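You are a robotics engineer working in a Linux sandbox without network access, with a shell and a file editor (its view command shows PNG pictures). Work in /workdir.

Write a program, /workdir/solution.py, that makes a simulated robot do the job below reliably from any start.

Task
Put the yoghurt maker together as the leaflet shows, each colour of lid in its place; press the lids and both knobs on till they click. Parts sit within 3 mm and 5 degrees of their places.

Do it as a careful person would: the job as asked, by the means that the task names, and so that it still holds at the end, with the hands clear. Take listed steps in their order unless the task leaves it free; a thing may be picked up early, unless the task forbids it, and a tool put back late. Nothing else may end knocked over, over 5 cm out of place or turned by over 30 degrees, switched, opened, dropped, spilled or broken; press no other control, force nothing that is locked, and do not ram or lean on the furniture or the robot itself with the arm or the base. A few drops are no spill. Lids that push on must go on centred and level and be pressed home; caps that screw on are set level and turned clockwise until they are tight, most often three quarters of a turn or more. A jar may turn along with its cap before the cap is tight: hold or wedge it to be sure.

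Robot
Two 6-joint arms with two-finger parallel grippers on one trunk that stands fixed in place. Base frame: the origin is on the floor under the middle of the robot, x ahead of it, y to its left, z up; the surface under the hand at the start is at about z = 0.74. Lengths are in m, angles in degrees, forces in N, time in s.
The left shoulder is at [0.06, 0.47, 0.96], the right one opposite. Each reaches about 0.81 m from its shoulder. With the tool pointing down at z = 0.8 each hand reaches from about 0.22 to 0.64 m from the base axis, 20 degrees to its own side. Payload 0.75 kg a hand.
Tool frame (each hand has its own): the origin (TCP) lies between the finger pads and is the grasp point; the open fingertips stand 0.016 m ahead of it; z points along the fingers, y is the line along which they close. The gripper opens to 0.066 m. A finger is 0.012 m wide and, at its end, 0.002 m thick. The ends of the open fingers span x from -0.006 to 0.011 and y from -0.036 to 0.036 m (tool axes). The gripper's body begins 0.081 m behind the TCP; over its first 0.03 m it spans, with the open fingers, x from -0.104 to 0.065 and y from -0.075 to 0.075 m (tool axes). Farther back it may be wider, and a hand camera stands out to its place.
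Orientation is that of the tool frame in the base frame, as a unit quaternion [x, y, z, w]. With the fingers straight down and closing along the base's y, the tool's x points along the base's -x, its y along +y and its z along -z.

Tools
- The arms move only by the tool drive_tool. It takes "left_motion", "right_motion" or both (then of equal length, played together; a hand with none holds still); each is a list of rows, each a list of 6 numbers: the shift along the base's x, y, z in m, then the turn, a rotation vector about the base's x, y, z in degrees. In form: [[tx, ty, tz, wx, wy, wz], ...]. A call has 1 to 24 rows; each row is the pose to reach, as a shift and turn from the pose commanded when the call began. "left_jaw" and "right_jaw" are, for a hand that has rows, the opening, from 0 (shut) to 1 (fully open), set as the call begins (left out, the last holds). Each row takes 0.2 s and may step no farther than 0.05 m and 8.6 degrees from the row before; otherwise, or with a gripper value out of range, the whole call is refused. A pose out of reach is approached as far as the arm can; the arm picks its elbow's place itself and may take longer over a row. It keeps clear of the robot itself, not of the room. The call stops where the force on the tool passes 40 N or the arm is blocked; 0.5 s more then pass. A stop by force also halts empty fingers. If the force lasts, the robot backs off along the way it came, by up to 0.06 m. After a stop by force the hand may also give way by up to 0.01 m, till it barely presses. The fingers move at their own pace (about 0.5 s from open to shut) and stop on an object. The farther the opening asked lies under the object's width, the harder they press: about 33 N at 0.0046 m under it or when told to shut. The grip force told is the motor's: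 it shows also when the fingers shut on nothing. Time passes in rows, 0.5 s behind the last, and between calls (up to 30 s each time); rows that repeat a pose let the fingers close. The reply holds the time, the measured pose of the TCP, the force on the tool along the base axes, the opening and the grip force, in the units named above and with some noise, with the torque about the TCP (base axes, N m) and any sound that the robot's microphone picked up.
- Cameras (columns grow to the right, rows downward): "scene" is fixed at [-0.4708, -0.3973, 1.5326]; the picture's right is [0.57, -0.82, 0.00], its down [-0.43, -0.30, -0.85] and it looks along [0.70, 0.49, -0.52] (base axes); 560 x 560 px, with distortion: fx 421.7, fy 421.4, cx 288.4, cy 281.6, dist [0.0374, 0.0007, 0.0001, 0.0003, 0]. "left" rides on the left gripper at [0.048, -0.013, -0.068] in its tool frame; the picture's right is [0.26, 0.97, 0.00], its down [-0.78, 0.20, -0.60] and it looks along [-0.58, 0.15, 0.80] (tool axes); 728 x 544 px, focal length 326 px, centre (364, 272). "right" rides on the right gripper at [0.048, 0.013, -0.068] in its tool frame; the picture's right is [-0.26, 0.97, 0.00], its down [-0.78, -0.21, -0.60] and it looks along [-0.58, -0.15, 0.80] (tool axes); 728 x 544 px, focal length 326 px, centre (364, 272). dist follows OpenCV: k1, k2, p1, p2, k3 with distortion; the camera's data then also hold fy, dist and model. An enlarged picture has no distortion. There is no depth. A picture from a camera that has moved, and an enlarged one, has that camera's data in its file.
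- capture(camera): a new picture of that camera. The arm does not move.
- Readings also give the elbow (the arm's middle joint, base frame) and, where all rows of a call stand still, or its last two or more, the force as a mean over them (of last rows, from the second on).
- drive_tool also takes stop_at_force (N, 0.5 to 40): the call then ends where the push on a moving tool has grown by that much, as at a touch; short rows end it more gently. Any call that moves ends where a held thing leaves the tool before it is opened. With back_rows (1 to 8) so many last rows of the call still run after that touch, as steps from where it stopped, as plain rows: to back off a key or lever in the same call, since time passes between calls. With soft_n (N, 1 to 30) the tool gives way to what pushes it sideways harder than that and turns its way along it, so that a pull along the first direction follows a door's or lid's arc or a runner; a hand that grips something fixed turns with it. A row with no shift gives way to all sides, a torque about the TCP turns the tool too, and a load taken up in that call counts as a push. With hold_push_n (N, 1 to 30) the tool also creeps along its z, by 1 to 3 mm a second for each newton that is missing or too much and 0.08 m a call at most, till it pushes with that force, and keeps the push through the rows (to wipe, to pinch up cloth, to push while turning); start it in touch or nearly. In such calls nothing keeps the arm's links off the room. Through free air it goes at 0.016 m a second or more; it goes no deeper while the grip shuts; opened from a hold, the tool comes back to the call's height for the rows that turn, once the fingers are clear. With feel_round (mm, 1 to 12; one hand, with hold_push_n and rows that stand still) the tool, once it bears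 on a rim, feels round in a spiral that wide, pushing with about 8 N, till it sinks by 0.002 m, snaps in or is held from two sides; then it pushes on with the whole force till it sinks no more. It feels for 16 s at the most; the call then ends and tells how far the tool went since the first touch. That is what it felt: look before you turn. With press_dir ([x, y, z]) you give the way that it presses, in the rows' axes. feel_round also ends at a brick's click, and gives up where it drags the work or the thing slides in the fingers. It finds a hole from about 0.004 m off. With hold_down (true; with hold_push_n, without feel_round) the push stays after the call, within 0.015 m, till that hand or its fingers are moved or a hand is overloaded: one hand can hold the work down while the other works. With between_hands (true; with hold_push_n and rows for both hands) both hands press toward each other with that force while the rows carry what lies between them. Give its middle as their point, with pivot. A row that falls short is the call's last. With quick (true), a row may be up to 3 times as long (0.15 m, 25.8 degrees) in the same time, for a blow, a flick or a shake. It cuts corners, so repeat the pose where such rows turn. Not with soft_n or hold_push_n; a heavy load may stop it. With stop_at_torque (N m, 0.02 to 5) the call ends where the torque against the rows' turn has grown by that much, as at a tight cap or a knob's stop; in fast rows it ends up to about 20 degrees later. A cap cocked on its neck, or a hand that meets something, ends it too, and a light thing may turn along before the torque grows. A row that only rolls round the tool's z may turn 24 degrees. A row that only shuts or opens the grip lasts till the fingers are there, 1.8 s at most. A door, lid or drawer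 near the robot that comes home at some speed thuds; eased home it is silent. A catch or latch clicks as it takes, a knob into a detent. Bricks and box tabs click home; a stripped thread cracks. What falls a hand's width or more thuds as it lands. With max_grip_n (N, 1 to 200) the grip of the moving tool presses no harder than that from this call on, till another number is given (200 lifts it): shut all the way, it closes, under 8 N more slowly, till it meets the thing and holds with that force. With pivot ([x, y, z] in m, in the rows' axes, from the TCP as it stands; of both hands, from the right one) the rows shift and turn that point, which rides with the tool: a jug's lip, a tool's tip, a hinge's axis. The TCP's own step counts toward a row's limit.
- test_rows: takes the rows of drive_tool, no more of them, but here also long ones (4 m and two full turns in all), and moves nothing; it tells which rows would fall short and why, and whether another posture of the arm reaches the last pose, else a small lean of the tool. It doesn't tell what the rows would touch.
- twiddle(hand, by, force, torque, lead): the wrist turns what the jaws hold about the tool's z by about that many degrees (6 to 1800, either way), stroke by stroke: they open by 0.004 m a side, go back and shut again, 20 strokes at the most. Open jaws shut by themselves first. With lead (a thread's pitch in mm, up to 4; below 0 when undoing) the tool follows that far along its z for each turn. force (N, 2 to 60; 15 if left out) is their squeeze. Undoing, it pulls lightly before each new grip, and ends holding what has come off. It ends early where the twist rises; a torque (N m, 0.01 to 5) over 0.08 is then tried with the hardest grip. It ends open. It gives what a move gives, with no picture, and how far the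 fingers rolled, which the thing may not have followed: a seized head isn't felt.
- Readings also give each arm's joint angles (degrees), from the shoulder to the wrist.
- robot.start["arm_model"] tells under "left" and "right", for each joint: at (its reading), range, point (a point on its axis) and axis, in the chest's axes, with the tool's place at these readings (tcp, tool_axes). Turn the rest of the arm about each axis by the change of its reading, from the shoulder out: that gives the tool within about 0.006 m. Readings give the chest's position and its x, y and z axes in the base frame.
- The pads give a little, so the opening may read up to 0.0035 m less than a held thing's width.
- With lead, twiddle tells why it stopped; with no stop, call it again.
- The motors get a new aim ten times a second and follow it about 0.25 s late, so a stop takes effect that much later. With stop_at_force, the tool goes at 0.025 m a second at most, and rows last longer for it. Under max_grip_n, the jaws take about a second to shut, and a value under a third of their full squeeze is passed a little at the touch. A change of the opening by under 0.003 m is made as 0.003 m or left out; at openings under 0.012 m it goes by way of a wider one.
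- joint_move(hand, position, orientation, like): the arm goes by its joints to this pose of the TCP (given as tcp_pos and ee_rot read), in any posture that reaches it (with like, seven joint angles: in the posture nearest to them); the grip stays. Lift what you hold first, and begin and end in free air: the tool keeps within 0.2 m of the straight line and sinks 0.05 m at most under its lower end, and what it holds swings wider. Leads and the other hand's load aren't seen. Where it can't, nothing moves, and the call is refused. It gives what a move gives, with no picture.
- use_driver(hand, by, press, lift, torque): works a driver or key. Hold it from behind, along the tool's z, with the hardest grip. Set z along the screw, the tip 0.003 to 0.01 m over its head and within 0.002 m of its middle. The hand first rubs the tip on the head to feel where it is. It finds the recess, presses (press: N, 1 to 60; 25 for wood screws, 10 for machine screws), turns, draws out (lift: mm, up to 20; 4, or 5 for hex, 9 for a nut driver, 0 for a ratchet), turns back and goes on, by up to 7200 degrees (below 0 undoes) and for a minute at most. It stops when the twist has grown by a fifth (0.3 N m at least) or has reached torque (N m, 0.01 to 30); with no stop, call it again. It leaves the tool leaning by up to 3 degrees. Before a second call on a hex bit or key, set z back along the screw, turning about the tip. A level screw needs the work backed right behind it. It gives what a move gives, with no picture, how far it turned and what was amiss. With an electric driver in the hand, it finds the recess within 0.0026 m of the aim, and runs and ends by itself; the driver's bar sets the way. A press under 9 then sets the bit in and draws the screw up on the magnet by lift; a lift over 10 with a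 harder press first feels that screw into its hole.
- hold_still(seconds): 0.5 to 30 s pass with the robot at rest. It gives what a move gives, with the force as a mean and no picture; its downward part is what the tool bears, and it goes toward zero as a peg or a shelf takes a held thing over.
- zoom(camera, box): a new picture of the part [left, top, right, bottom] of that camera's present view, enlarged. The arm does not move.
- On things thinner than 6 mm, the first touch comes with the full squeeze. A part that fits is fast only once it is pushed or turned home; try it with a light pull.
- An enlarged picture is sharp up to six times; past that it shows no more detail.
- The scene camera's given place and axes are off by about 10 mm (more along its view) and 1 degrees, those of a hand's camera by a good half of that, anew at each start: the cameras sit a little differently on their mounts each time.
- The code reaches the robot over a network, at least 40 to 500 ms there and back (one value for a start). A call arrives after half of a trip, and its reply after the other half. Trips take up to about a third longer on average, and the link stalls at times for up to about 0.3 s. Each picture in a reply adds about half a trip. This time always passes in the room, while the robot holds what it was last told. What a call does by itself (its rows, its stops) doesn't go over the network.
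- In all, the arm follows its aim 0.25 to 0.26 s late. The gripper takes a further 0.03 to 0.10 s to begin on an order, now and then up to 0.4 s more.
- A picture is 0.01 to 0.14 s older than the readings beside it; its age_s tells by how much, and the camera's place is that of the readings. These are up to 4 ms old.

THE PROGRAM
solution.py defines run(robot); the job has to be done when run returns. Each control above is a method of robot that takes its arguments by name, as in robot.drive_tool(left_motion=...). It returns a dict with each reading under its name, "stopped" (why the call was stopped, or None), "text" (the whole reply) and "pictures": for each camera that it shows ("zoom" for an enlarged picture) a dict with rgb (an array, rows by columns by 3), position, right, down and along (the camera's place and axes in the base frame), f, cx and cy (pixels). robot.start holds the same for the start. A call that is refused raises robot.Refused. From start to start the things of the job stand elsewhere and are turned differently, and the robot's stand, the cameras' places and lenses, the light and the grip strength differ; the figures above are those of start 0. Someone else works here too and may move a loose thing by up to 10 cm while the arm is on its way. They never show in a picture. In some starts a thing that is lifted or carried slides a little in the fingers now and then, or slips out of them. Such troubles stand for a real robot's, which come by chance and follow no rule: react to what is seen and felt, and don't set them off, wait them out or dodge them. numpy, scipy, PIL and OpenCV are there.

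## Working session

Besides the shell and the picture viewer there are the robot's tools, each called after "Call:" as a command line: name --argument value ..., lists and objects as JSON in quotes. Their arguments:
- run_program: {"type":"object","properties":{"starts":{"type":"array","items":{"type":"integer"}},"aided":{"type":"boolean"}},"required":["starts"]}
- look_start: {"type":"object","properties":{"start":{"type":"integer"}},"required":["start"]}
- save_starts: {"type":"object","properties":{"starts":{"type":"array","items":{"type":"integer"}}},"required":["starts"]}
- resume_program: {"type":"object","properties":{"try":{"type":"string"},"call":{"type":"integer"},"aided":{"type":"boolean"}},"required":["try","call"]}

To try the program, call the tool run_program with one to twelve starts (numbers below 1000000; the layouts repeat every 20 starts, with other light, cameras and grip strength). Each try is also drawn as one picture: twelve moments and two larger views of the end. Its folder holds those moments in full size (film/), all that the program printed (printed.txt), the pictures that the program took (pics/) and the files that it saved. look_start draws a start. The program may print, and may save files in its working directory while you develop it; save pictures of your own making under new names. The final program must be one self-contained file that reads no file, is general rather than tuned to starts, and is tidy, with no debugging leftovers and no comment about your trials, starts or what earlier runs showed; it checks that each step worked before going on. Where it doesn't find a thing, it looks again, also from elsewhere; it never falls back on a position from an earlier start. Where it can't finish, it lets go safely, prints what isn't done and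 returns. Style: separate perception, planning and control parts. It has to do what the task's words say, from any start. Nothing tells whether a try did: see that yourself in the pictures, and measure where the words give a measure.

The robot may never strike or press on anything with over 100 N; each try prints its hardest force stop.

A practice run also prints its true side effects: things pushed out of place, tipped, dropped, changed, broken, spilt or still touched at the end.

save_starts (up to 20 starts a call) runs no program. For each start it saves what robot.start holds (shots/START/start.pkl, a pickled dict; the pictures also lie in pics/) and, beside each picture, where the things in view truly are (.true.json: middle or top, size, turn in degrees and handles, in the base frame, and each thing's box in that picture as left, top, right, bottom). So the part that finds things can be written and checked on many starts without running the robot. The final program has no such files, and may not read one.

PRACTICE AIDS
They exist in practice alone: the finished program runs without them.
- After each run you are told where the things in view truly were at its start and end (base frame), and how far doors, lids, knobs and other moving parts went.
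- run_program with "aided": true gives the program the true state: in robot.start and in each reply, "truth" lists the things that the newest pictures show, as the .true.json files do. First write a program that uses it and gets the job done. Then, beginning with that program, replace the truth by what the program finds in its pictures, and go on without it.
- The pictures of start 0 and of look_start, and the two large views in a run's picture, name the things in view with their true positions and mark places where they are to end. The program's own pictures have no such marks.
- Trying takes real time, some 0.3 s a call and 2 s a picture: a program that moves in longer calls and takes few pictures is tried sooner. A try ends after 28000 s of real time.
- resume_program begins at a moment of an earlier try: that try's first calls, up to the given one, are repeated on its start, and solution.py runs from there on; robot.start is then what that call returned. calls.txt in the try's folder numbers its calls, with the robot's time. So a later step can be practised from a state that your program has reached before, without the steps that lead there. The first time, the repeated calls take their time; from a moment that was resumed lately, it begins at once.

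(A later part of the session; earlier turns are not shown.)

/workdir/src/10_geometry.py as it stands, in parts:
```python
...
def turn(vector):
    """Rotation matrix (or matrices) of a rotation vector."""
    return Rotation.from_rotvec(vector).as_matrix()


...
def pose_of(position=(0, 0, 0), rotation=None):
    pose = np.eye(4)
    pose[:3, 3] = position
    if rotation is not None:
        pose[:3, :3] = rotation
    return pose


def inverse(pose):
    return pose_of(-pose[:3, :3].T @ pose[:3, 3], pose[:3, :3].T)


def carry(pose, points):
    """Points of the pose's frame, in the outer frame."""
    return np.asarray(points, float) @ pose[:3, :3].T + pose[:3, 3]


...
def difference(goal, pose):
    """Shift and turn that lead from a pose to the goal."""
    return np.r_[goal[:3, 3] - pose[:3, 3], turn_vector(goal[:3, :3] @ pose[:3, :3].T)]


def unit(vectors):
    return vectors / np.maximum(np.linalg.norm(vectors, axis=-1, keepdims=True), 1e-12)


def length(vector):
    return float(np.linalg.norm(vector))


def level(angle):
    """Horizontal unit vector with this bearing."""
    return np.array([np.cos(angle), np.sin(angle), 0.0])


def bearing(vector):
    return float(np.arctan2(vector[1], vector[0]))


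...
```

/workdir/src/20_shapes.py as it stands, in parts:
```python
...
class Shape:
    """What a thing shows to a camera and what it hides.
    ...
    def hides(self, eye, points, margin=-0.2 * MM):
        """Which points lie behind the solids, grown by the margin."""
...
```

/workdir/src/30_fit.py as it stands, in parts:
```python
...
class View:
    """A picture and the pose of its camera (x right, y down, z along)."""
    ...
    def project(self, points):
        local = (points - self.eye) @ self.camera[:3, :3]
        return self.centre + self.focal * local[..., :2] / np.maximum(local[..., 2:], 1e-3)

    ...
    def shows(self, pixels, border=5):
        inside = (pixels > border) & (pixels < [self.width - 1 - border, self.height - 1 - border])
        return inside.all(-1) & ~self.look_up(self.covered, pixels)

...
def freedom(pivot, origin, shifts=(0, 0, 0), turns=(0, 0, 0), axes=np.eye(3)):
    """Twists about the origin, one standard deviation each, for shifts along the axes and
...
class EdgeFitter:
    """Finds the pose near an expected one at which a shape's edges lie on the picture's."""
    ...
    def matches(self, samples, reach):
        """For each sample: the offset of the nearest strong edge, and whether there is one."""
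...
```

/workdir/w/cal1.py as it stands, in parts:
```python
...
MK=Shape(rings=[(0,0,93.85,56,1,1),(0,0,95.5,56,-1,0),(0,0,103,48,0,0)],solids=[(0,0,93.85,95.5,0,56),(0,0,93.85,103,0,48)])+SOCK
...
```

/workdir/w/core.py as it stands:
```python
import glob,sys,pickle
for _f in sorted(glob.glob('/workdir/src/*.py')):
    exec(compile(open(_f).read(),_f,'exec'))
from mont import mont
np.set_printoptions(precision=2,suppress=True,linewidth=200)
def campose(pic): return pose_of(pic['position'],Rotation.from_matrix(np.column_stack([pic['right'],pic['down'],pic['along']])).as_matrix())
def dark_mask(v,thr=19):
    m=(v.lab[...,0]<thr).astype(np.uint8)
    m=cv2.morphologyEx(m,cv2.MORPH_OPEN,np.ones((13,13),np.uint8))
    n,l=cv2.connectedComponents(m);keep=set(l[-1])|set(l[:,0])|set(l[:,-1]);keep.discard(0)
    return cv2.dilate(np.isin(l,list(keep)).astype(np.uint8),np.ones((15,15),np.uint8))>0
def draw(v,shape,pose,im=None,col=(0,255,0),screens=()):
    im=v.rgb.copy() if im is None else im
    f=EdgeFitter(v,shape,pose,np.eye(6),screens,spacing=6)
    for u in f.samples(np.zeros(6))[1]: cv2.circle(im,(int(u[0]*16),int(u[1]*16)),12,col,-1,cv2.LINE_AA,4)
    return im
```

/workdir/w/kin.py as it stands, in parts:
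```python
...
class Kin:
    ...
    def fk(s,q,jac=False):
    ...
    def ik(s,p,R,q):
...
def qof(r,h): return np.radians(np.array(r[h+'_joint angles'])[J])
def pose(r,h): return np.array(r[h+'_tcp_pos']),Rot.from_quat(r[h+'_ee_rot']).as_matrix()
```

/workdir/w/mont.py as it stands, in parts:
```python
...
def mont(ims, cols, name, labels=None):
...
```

View /workdir/w/a.png

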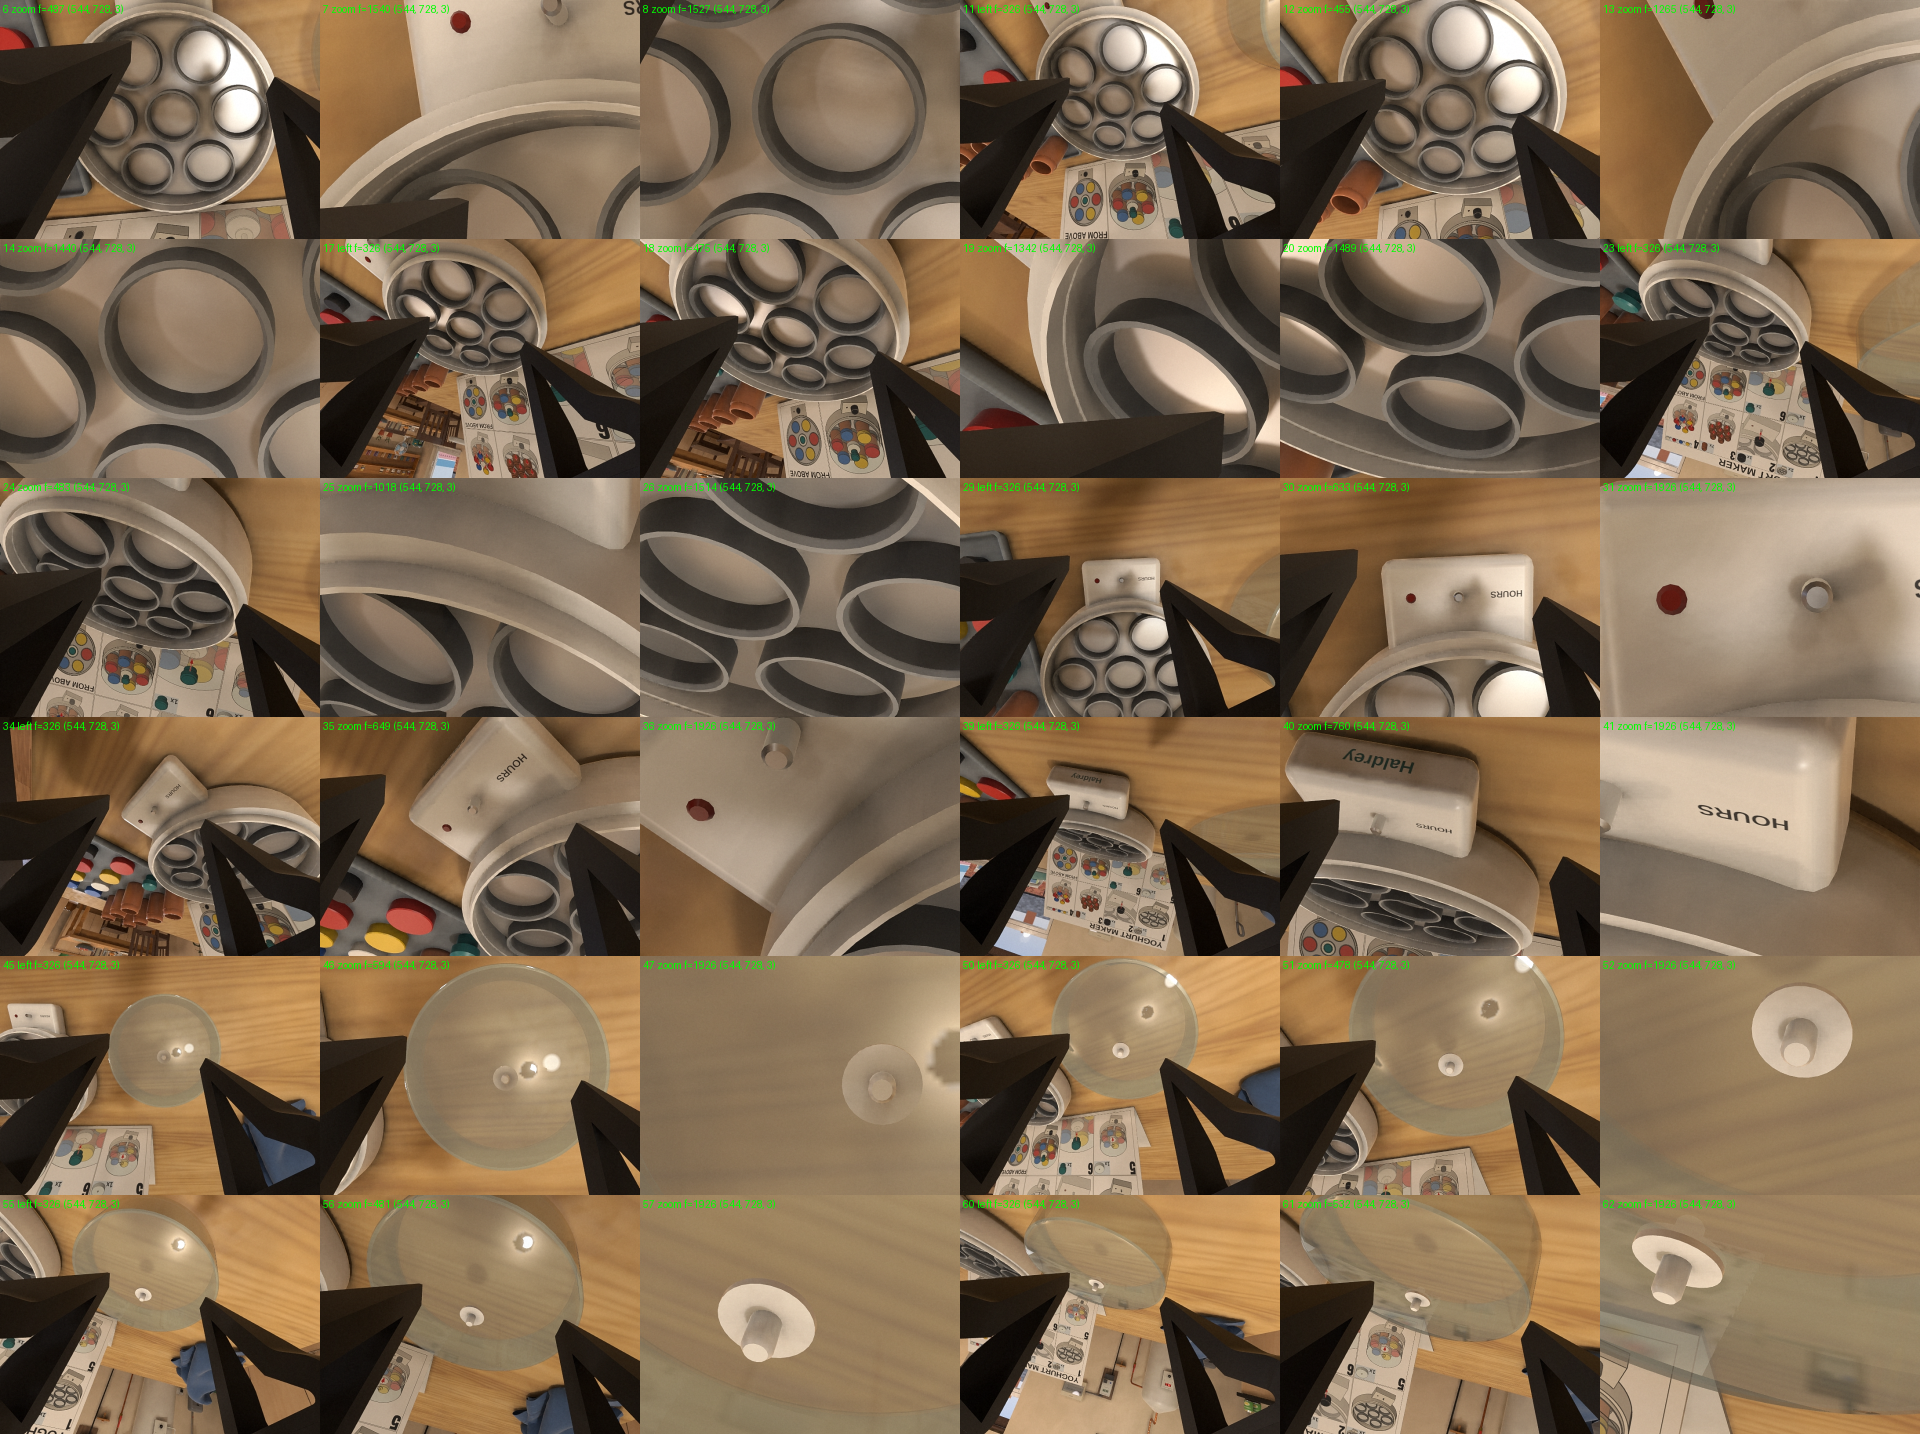

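```bash
cd /workdir && cat > w/meas.py <<'EOF'
from core import *
from kin import Kin,qof
from cal1 import MK
L7=pickle.load(open('runs/007_start8/log.pkl','rb'));st=L7[0]['r']
_,M,D=pickle.load(open('runs/007_start8/cal.pkl','rb'))
L=pickle.load(open('runs/006_start8/log.pkl','rb'))
MOD={}
for h in ['left','right']:
    K=Kin(st,h);E=[d for d in D if d['h']==h and d['sup']>0.6]
    FK=lambda q,K=K:pose_of(*K.fk(q))
    X0=np.mean([inverse(FK(qof(d['last'],h)))@d['C'] for d in E],0);X0[:3,:3]=Rotation.from_matrix(X0[:3,:3]).as_matrix()
    def qq(C,last,K=K,X0=X0,h=h):
        T=C@inverse(X0);return K.ik(T[:3,3],T[:3,:3],qof(last,h))
    for d in E:d['q']=qq(d['C'],d['last'])
    def model(x,q,FK=FK,X0=X0): return pose_of(x[12:15])@FK(q+x[:6])@X0@pose_of(x[6:9],turn(x[9:12]))
    pr=np.r_[[3*DEG]*3,[5*DEG]*3,[8*MM]*3,[0.8*DEG]*3,0.5*MM,0.5*MM,0.3*MM]
    z=least_squares(lambda z:np.r_[(np.array([difference(d['Ct'],model(z*pr,d['q'])) for d in E])/np.r_[[0.3*MM]*3,[0.1*DEG]*3]).ravel(),z],np.zeros(15)).x
    MOD[h]=(lambda C,last,x=z*pr,model=model,qq=qq:model(x,qq(C,last)))
def view(n):
    e=L[n];h=e['cam'];pic=list(e['r']['pictures'].values())[0]
    base=next(L[k] for k in range(n,0,-1) if L[k]['tag']=='cap');C0=campose(base['r']['pictures'][h])
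    v=View(pic,MOD[h](C0,e['last'])@inverse(C0)@campose(pic));v.n=n;return v
def measure(idx,make,p0,place,sig,reaches=(14,10,7,5,3,3),shift=1.0,fix=(),rot=np.eye(3)):
    V=[view(n) for n in idx];names=list(p0);p=np.array([p0[k] for k in names],float)
    x=np.r_[p,0,0,np.zeros(2*len(V))]
    def poseof(x,i):
        v=V[i];o=x[len(p)+2+2*i:][:2]
        return pose_of(np.array(place)+np.r_[x[len(p):len(p)+2],0]*MM+v.camera[:3,:2]@o*MM,rot)
    sh=lambda x:make(**dict(zip(names,x)))
    def pts(x,i):
        v=V[i];P=poseof(x,i);eye=carry(inverse(P),v.eye);S=sh(x);out=[]
        for cx,cy,r,z,_,_ in S.rings:
            a=np.linspace(0,2*np.pi,90,endpoint=False);o=np.c_[np.cos(a),np.sin(a),0*a];out.append(([cx,cy,z]+r*o,np.cross(UP,o)))
        for cx,cy,r,z0,z1 in S.sides:
            t=eye[:2]-[cx,cy]
            for s in(-1,1):
                o=level(bearing(t)+s*np.arccos(min(r/length(t),1)));out.append(([cx,cy,0]+r*o+np.outer(np.linspace(z0,z1,14),UP),np.tile(UP,(14,1))))
        for a,b in S.lines.reshape(-1,2,3): out.append((np.linspace(a,b,30),np.tile(unit(b-a),(30,1))))
        X=np.vstack([o[0] for o in out]);T=np.vstack([o[1] for o in out])
        return X,T,P,eye,S
    # coarse shift per view
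    for i,v in enumerate(V):
        f=EdgeFitter(v,sh(x),poseof(x,i),freedom(v.eye,v.eye,[shift*MM,shift*MM,0],axes=v.camera[:3,:3])).fit(3,400)
        x[len(p)+2+2*i:][:2]=(f.pose[:3,3]-poseof(x,i)[:3,3])@v.camera[:3,:2]/MM
    for reach in reaches:
        T_=[]
        for i,v in enumerate(V):
            X,T,P,eye,S=pts(x,i);u=v.project(carry(P,X));ok=v.shows(u)&~S.hides(eye,X)
            t=unit(v.project(carry(P,X+1e-5*T))-u);n=t[:,::-1]*[-1,1]
            f=EdgeFitter(v,S,P,np.eye(6));o,found=f.matches((X,u,n,np.zeros(len(u))),reach)
            ok&=found;T_.append((ok,(u+n*o[:,None])[ok],n[ok]))
        def res(y):
            r=[]
            for i,v in enumerate(V):
                X,T,P,_,_=pts(y,i);ok,tg,n=T_[i];e=((v.project(carry(P,X[ok]))-tg)*n).sum(1)
                r.append(np.sign(e)*np.sqrt(np.log1p((e/(reach/4))**2)))
            return np.r_[np.concatenate(r),(y[:len(p)]-p)/np.array([0.001 if k in fix else sig for k in names]),y[len(p):len(p)+2]/5,y[len(p)+2:]/0.3]
        x=least_squares(res,x,diff_step=None,x_scale=1,max_nfev=8).x
    print({k:round(float(a),2) for k,a in zip(names,x)},'at',x[len(p):len(p)+2],'view shifts',x[len(p)+2:])
    return [draw(v,sh(x),poseof(x,i)) for i,v in enumerate(V)]
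if __name__=='__main__':
    ims=[]
    R=lambda *a:[(0,0,r,z,0,0) for r,z in a]
    ims+=measure([67,71,75],lambda r,h,rt,hs:Shape(R((r,0),(r,hs),(rt,h)),[(0,0,r,0,hs)],[(0,0,0,r,0,hs),(0,0,0,rt,0,h)]),dict(r=13,h=19,rt=12,hs=17.5),(0.28,-0.1,0.746),2,shift=2)
    ims+=measure([80,84,88],lambda r,h,rt,hs,rs,hn:Shape(R((rs,0),(r,hn),(r,hs),(rt,h)),[(0,0,r,hn,hs),(0,0,rs,0,hn)],[(0,0,0,rs,0,hn),(0,0,0,r,hn,hs),(0,0,0,rt,hn,h)]),dict(r=14,h=26,rt=11.5,hs=23,rs=10.5,hn=15),(0.42,-0.1,0.746),2,shift=2)
    ims+=measure([93,97,101],lambda r,h,rn,hs,ri,rt,hc:Shape(R((r,0),(r,hs),(rn,hc),(rt,h),(ri,h)),[(0,0,r,0,hs),(0,0,rn,hs,hc)],[(0,0,ri,r,0,hs),(0,0,ri,rn,0,hc),(0,0,ri,rt,0,h)]),dict(r=23,h=62,rn=21.5,hs=51,ri=18.5,rt=20.5,hc=61),(0.42,-0.17,0.746),2,shift=2,reaches=(7,5,4,3,3))
    ims+=measure([106,110,114],lambda r,h,rt,hs:Shape(R((r,0),(r,hs),(rt,h)),[(0,0,r,0,hs)],[(0,0,0,r,0,hs),(0,0,0,rt,0,h)]),dict(r=24.5,h=13,rt=23.5,hs=12),(0.35,-0.17,0.746),2,shift=2,reaches=(7,5,4,3,3))
    mont([cv2.resize(i,None,fx=0.7,fy=0.7,interpolation=cv2.INTER_AREA) for i in ims],3,'w/a.png')
EOF
rm -f w/a.png; time python3 w/meas.py
```

```text
{'r': 13.12, 'h': 18.69, 'rt': 12.63, 'hs': 17.73} at [ 0.93 -0.86] view shifts [ 0.45  1.16 -1.04 -0.43 -0.1  -1.15]
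{'r': 14.78, 'h': 26.74, 'rt': 11.89, 'hs': 23.27, 'rs': 10.7, 'hn': 19.95} at [0.92 0.76] view shifts [ 0.23  0.38 -0.23  0.69  0.32 -1.26]
{'r': 17.78, 'h': 65.85, 'rn': 16.58, 'hs': 54.39, 'ri': 14.52, 'rt': 15.5, 'hc': 63.36} at [ -5.52 -15.84] view shifts [ 0.69  0.11 -0.01 -1.91 -1.62  1.79]
{'r': 24.53, 'h': 13.05, 'rt': 23.5, 'hs': 12.03} at [ 1.05 -0.98] view shifts [-0.14  0.87  0.3   0.37  0.1  -0.21]
real	0m10.533s
user	0m10.235s
sys	0m0.476s
```

View /workdir/w/a.png

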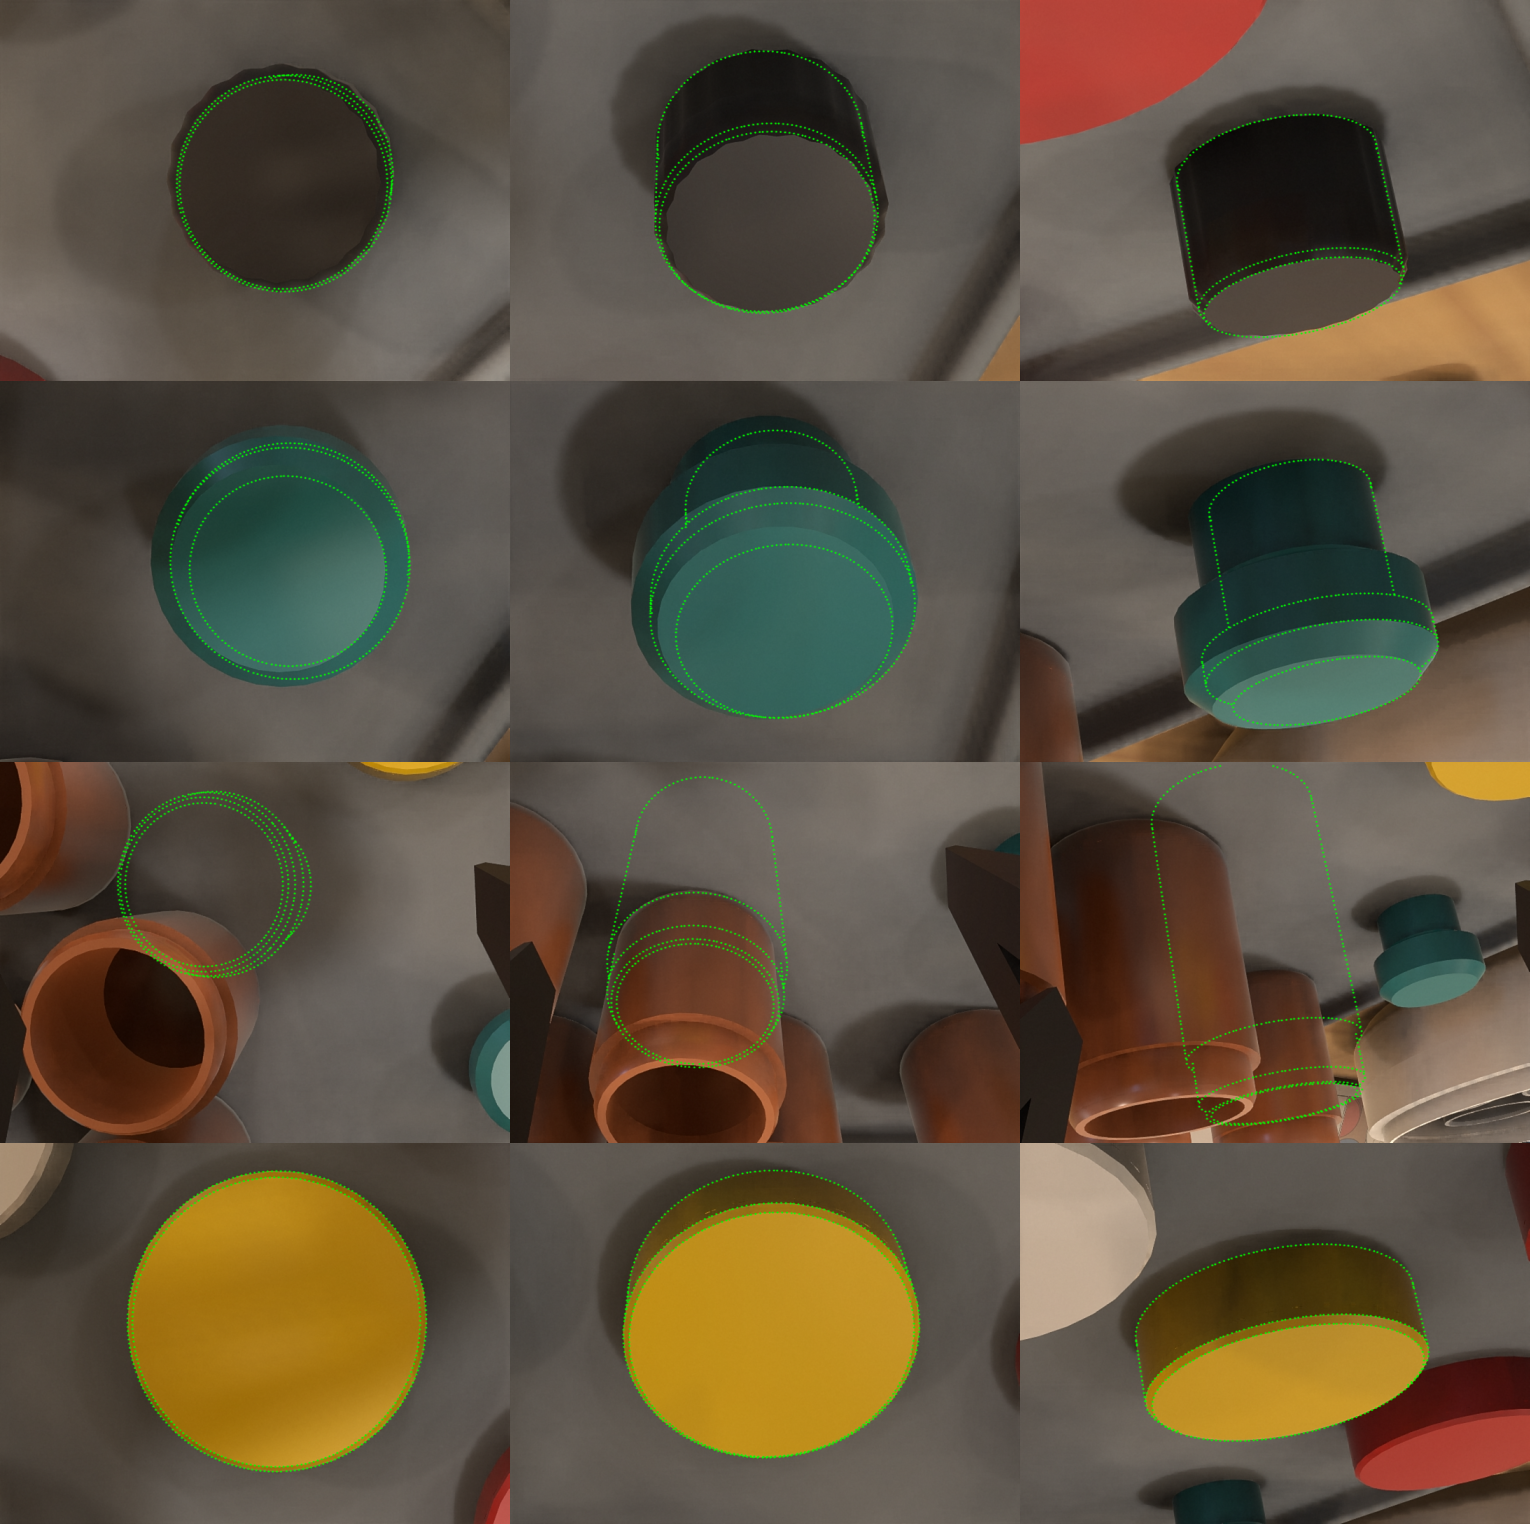

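```bash
cd /workdir && ls runs/006_start8 && python3 - <<'EOF'
import pickle
L=pickle.load(open('runs/006_start8/log.pkl','rb'))
prev=None
for n,e in enumerate(L):
    T=e['r'].get('truth')
    if not T: continue
    T=T if isinstance(T,list) else T['things']
    J=[tuple(t['centre'][:2]) for t in T if t['name']=='stoneware jar' and (round(t['centre'][0],2) not in (0.42,0.49) or round(t['centre'][1],2) not in(-.1,-.17,-.24,-.31))]
    if J and J!=prev: print(n,e['tag'],e['last']['t'],J,e['last']['right_tcp_pos']);prev=J
for n in range(62,93):
    if L[n]['tag'] in('go',): print(n,L[n]['last']['t'],L[n]['last']['right_tcp_pos'],L[n]['r']['stopped'],L[n]['last']['right_wrist_force'])
EOF
```

```text
calls.txt
film
film.png
log.pkl
pics
printed.txt
solution.py
85 go 77.8 [(0.446, -0.189)] [0.3903, -0.1597, 0.7984]
86 still 79.4 [(0.447, -0.189)] [0.39, -0.1602, 0.7977]
98 go 92.2 [(0.433, -0.25), (0.447, -0.189)] [0.3851, -0.2248, 0.8204]
102 go 95.2 [(0.432, -0.25), (0.447, -0.189)] [0.38, -0.2307, 0.8668]
63 51.7 [0.2981, -0.3506, 0.9951] None [1.7, 1.1, -0.2]
64 54.5 [0.2806, -0.0973, 0.8374] None [-6.1, -9.7, 1.8]
68 58.4 [0.2576, -0.1192, 0.8241] None [4.3, 6.6, -3.0]
72 63.0 [0.2667, -0.1656, 0.7979] None [0.4, 1.1, 2.7]
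76 66.1 [0.2619, -0.1694, 0.8511] None [0.1, -0.9, -5.2]
77 69.3 [0.4006, -0.1158, 0.8384] None [-10.1, -11.5, 0.0]
81 73.3 [0.3933, -0.1144, 0.8182] None [8.1, 7.4, -4.1]
85 77.8 [0.3903, -0.1597, 0.7984] None [1.3, 1.1, 3.3]
89 80.8 [0.3863, -0.1638, 0.8457] None [0.4, 0.5, -4.2]
90 83.8 [0.4242, -0.168, 0.8596] None [-10.1, -8.5, 0.6]
```

```bash
cd /workdir && cat > w/meas2.py <<'EOF'
from meas import *
ims=[]
R=lambda *a:[(0,0,r,z,0,0) for r,z in a]
ims+=measure([67,71,75],lambda r,h,rt,hs:Shape(R((r,0),(r,hs),(rt,h)),[(0,0,r,0,hs)],[(0,0,0,r,0,hs),(0,0,0,rt,0,h)]),dict(r=13.8,h=19,rt=12.6,hs=17.7),(0.281,-0.101,0.746),2,shift=1,reaches=(10,7,5,4))
ims+=measure([80,84,88],lambda r,h,rt,hs,rs,hn:Shape(R((rs,0),(r,hn),(r,hs),(rt,h)),[(0,0,r,hn,hs),(0,0,rs,0,hn)],[(0,0,0,rs,0,hn),(0,0,0,r,hn,hs),(0,0,0,rt,hn,h)]),dict(r=16,h=26,rt=13,hs=23,rs=12,hn=15),(0.421,-0.101,0.746),2,shift=1)
ims+=measure([93,97,101],lambda r,h,rn,hs,ri,rt,hc,rq,hq:Shape(R((r,1),(r,hs),(rq,hq),(rn,hc),(rt,h),(ri,h)),[(0,0,r,0,hs),(0,0,rn,hq,hc)],[(0,0,ri,r,0,hs),(0,0,ri,rn,0,hc),(0,0,ri,rt,0,h)]),dict(r=23,h=62,rn=21.3,hs=50,ri=18,rt=20,hc=60.5,rq=21.3,hq=51.5),(0.448,-0.190,0.746),2,shift=2,reaches=(7,5,4,3,3))
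a=(-94+90)*DEG
ims+=measure([31,36,40],lambda x,z0,h,r,rt,hc,ly,lr,lh:Shape([(x,0,r,z0,0,0),(x,0,r,hc,0,0),(x,0,rt,h,0,0),(x,ly,lr,lh,0,0)],[(x,0,r,z0,hc)],[(x,0,0,r,z0,hc)]),dict(x=-124,z0=32,h=42,r=3,rt=2.2,hc=41.2,ly=-27,lr=2.5,lh=33),M[:3,3],3,shift=2,rot=M[:3,:3])
mont([cv2.resize(i,None,fx=0.7,fy=0.7,interpolation=cv2.INTER_AREA) for i in ims],3,'w/a.png')
EOF
rm -f w/a.png; time python3 w/meas2.py
```

```text
{'r': 13.9, 'h': 18.0, 'rt': 12.35, 'hs': 15.63} at [ 0.15 -0.5 ] view shifts [ 0.35  0.97  0.19  0.1   0.32 -0.5 ]
{'r': 16.02, 'h': 26.11, 'rt': 13.0, 'hs': 23.08, 'rs': 12.02, 'hn': 14.04} at [-0.02  0.14] view shifts [ 0.36  1.09  0.46  0.18 -0.02 -0.24]
{'r': 23.08, 'h': 62.14, 'rn': 20.74, 'hs': 51.99, 'ri': 17.74, 'rt': 19.68, 'hc': 60.41, 'rq': 20.8, 'hq': 52.03} at [0.36 0.72] view shifts [ 0.18  0.28 -0.07 -0.21  0.1  -0.39]
{'x': -124.01, 'z0': 29.79, 'h': 38.81, 'r': 2.9, 'rt': 1.99, 'hc': 37.81, 'ly': -28.0, 'lr': 2.95, 'lh': 29.81} at [0.24 0.05] view shifts [ 0.01  0.1  -0.11 -0.23  0.21 -0.19]
real	0m9.990s
user	0m12.185s
sys	0m0.491s
```

View /workdir/w/a.png

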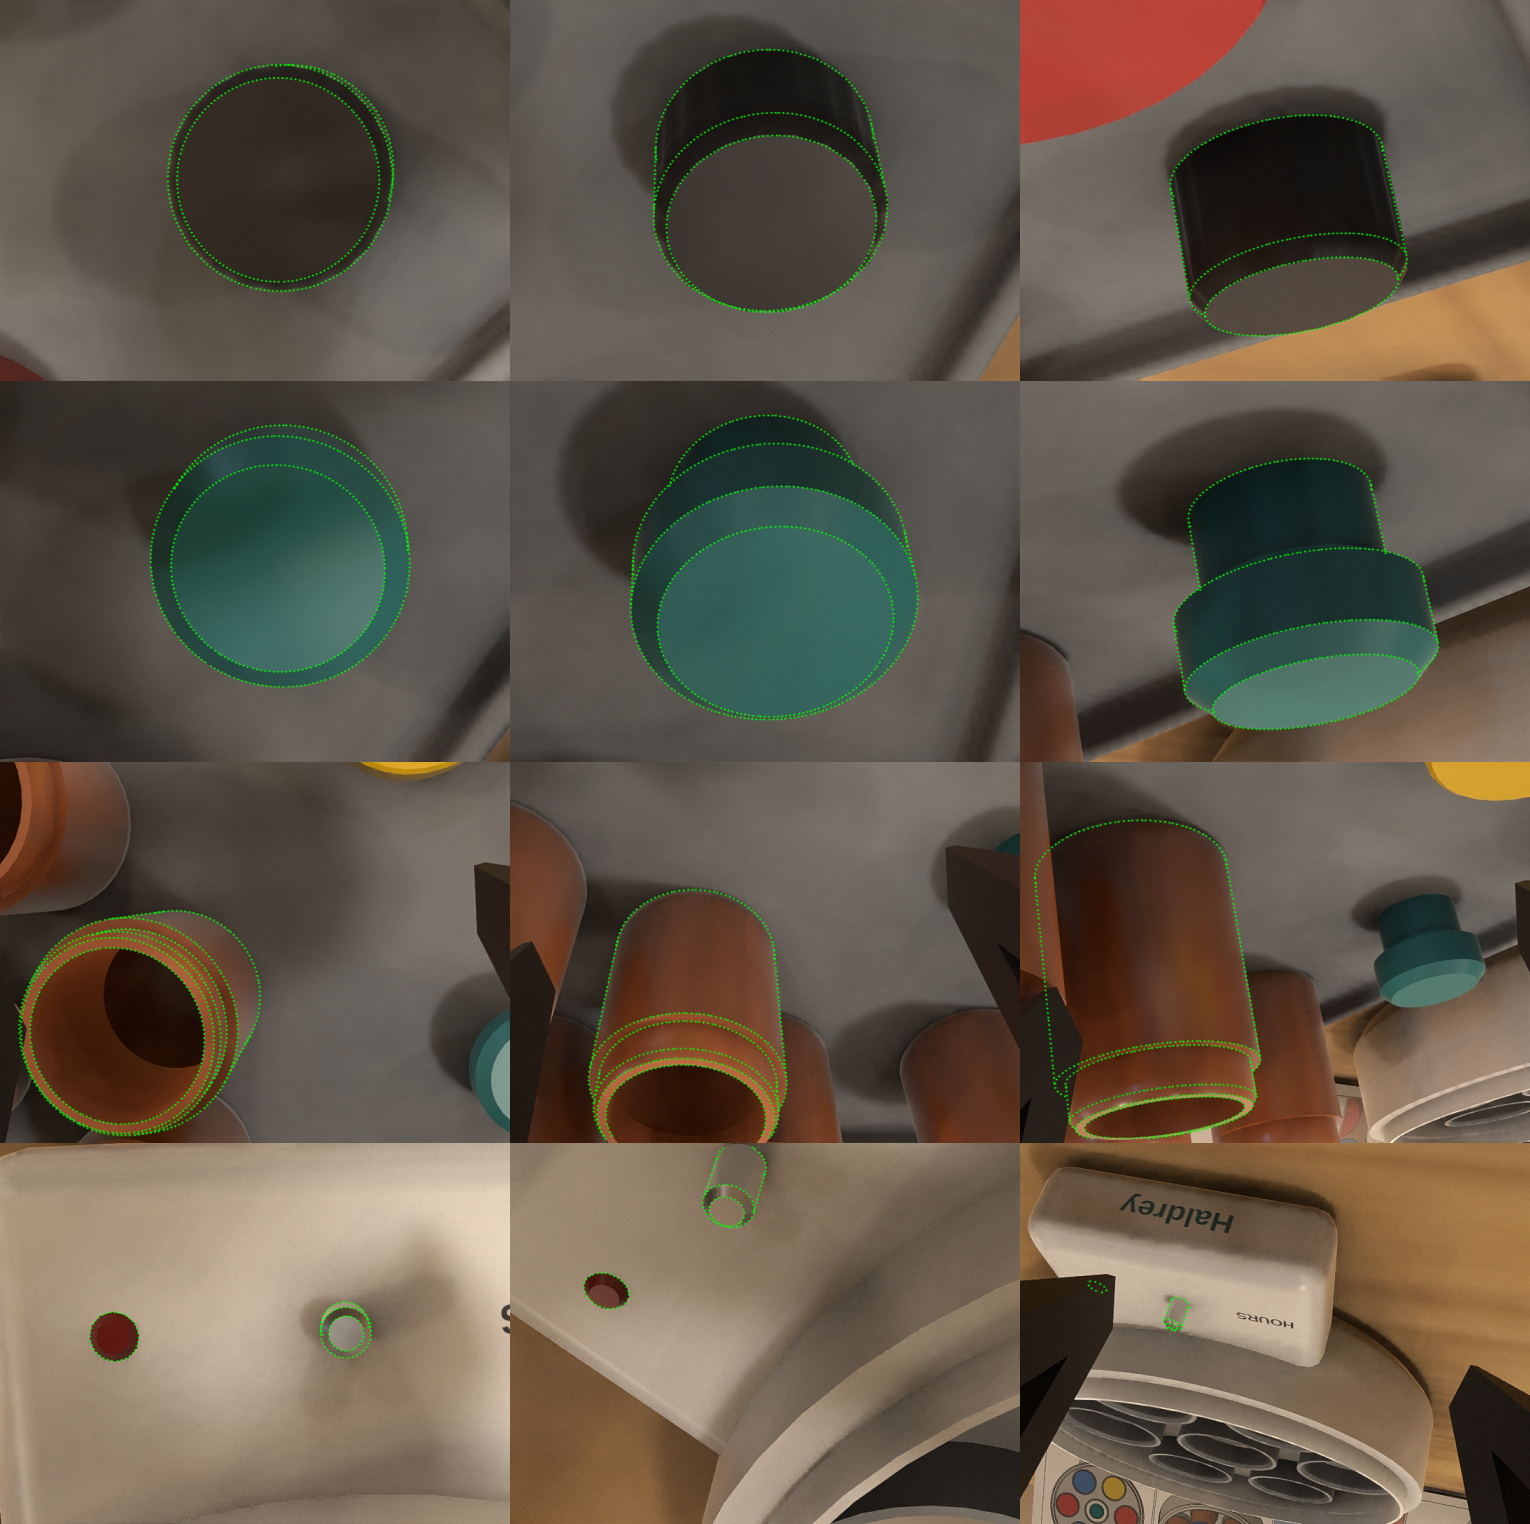

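```bash
cd /workdir && cat > w/meas3.py <<'EOF'
from meas import *
ims=[]
R=lambda *a:[(0,0,r,z,0,0) for r,z in a]
ims+=measure([52,57,62],lambda rd,zd,r,hc,rt,h:Shape(R((rd,zd),(r,zd),(r,hc),(rt,h)),[(0,0,r,zd,hc)],[(0,0,0,r,zd,hc)]),dict(rd=11,zd=59,r=3.5,hc=68.5,rt=2.5,h=69.5),(0.401,0.321,0.74),2,shift=2,reaches=(14,10,7,5,4))
ims+=measure([46,51,56,61],lambda r,zs,r2,z2:Shape(R((r,0),(r2,zs)),[(0,0,r,0,zs)]),dict(r=101,zs=48,r2=101,z2=58),(0.401,0.321,0.74),3,shift=1,reaches=(7,5,4,3))
ims+=measure([30,35,40],lambda xf,w,z:Shape(lines=[(xf,-w+8,z,xf,w-8,z),(xf+8,w,z,-100,w,z),(xf+8,-w,z,-100,-w,z)]),dict(xf=-147,w=42,z=27),M[:3,3],3,shift=0.3,rot=M[:3,:3],reaches=(7,5,4,3))
mont([ims[k] for k in (0,1,2,3,5,6,7,8,9)],3,'w/a.png')
EOF
rm -f w/a.png; time python3 w/meas3.py
```

```text
{'rd': 11.95, 'zd': 60.99, 'r': 3.94, 'hc': 70.19, 'rt': 2.97, 'h': 71.48} at [-1.16  0.27] view shifts [-0.51 -0.   -0.19 -0.56  0.8   1.31]
{'r': 100.01, 'zs': 51.12, 'r2': 99.45, 'z2': 58.0} at [-0.77  0.88] view shifts [-1.61  0.58  0.14  0.36  0.32  0.2   0.58  1.98]
{'xf': -146.93, 'w': 42.42, 'z': 26.01} at [ 0.19 -0.25] view shifts [ 0.88  0.12 -0.52  1.19  0.18 -0.84]
real	0m7.971s
user	0m8.423s
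sys	0m0.388s
```

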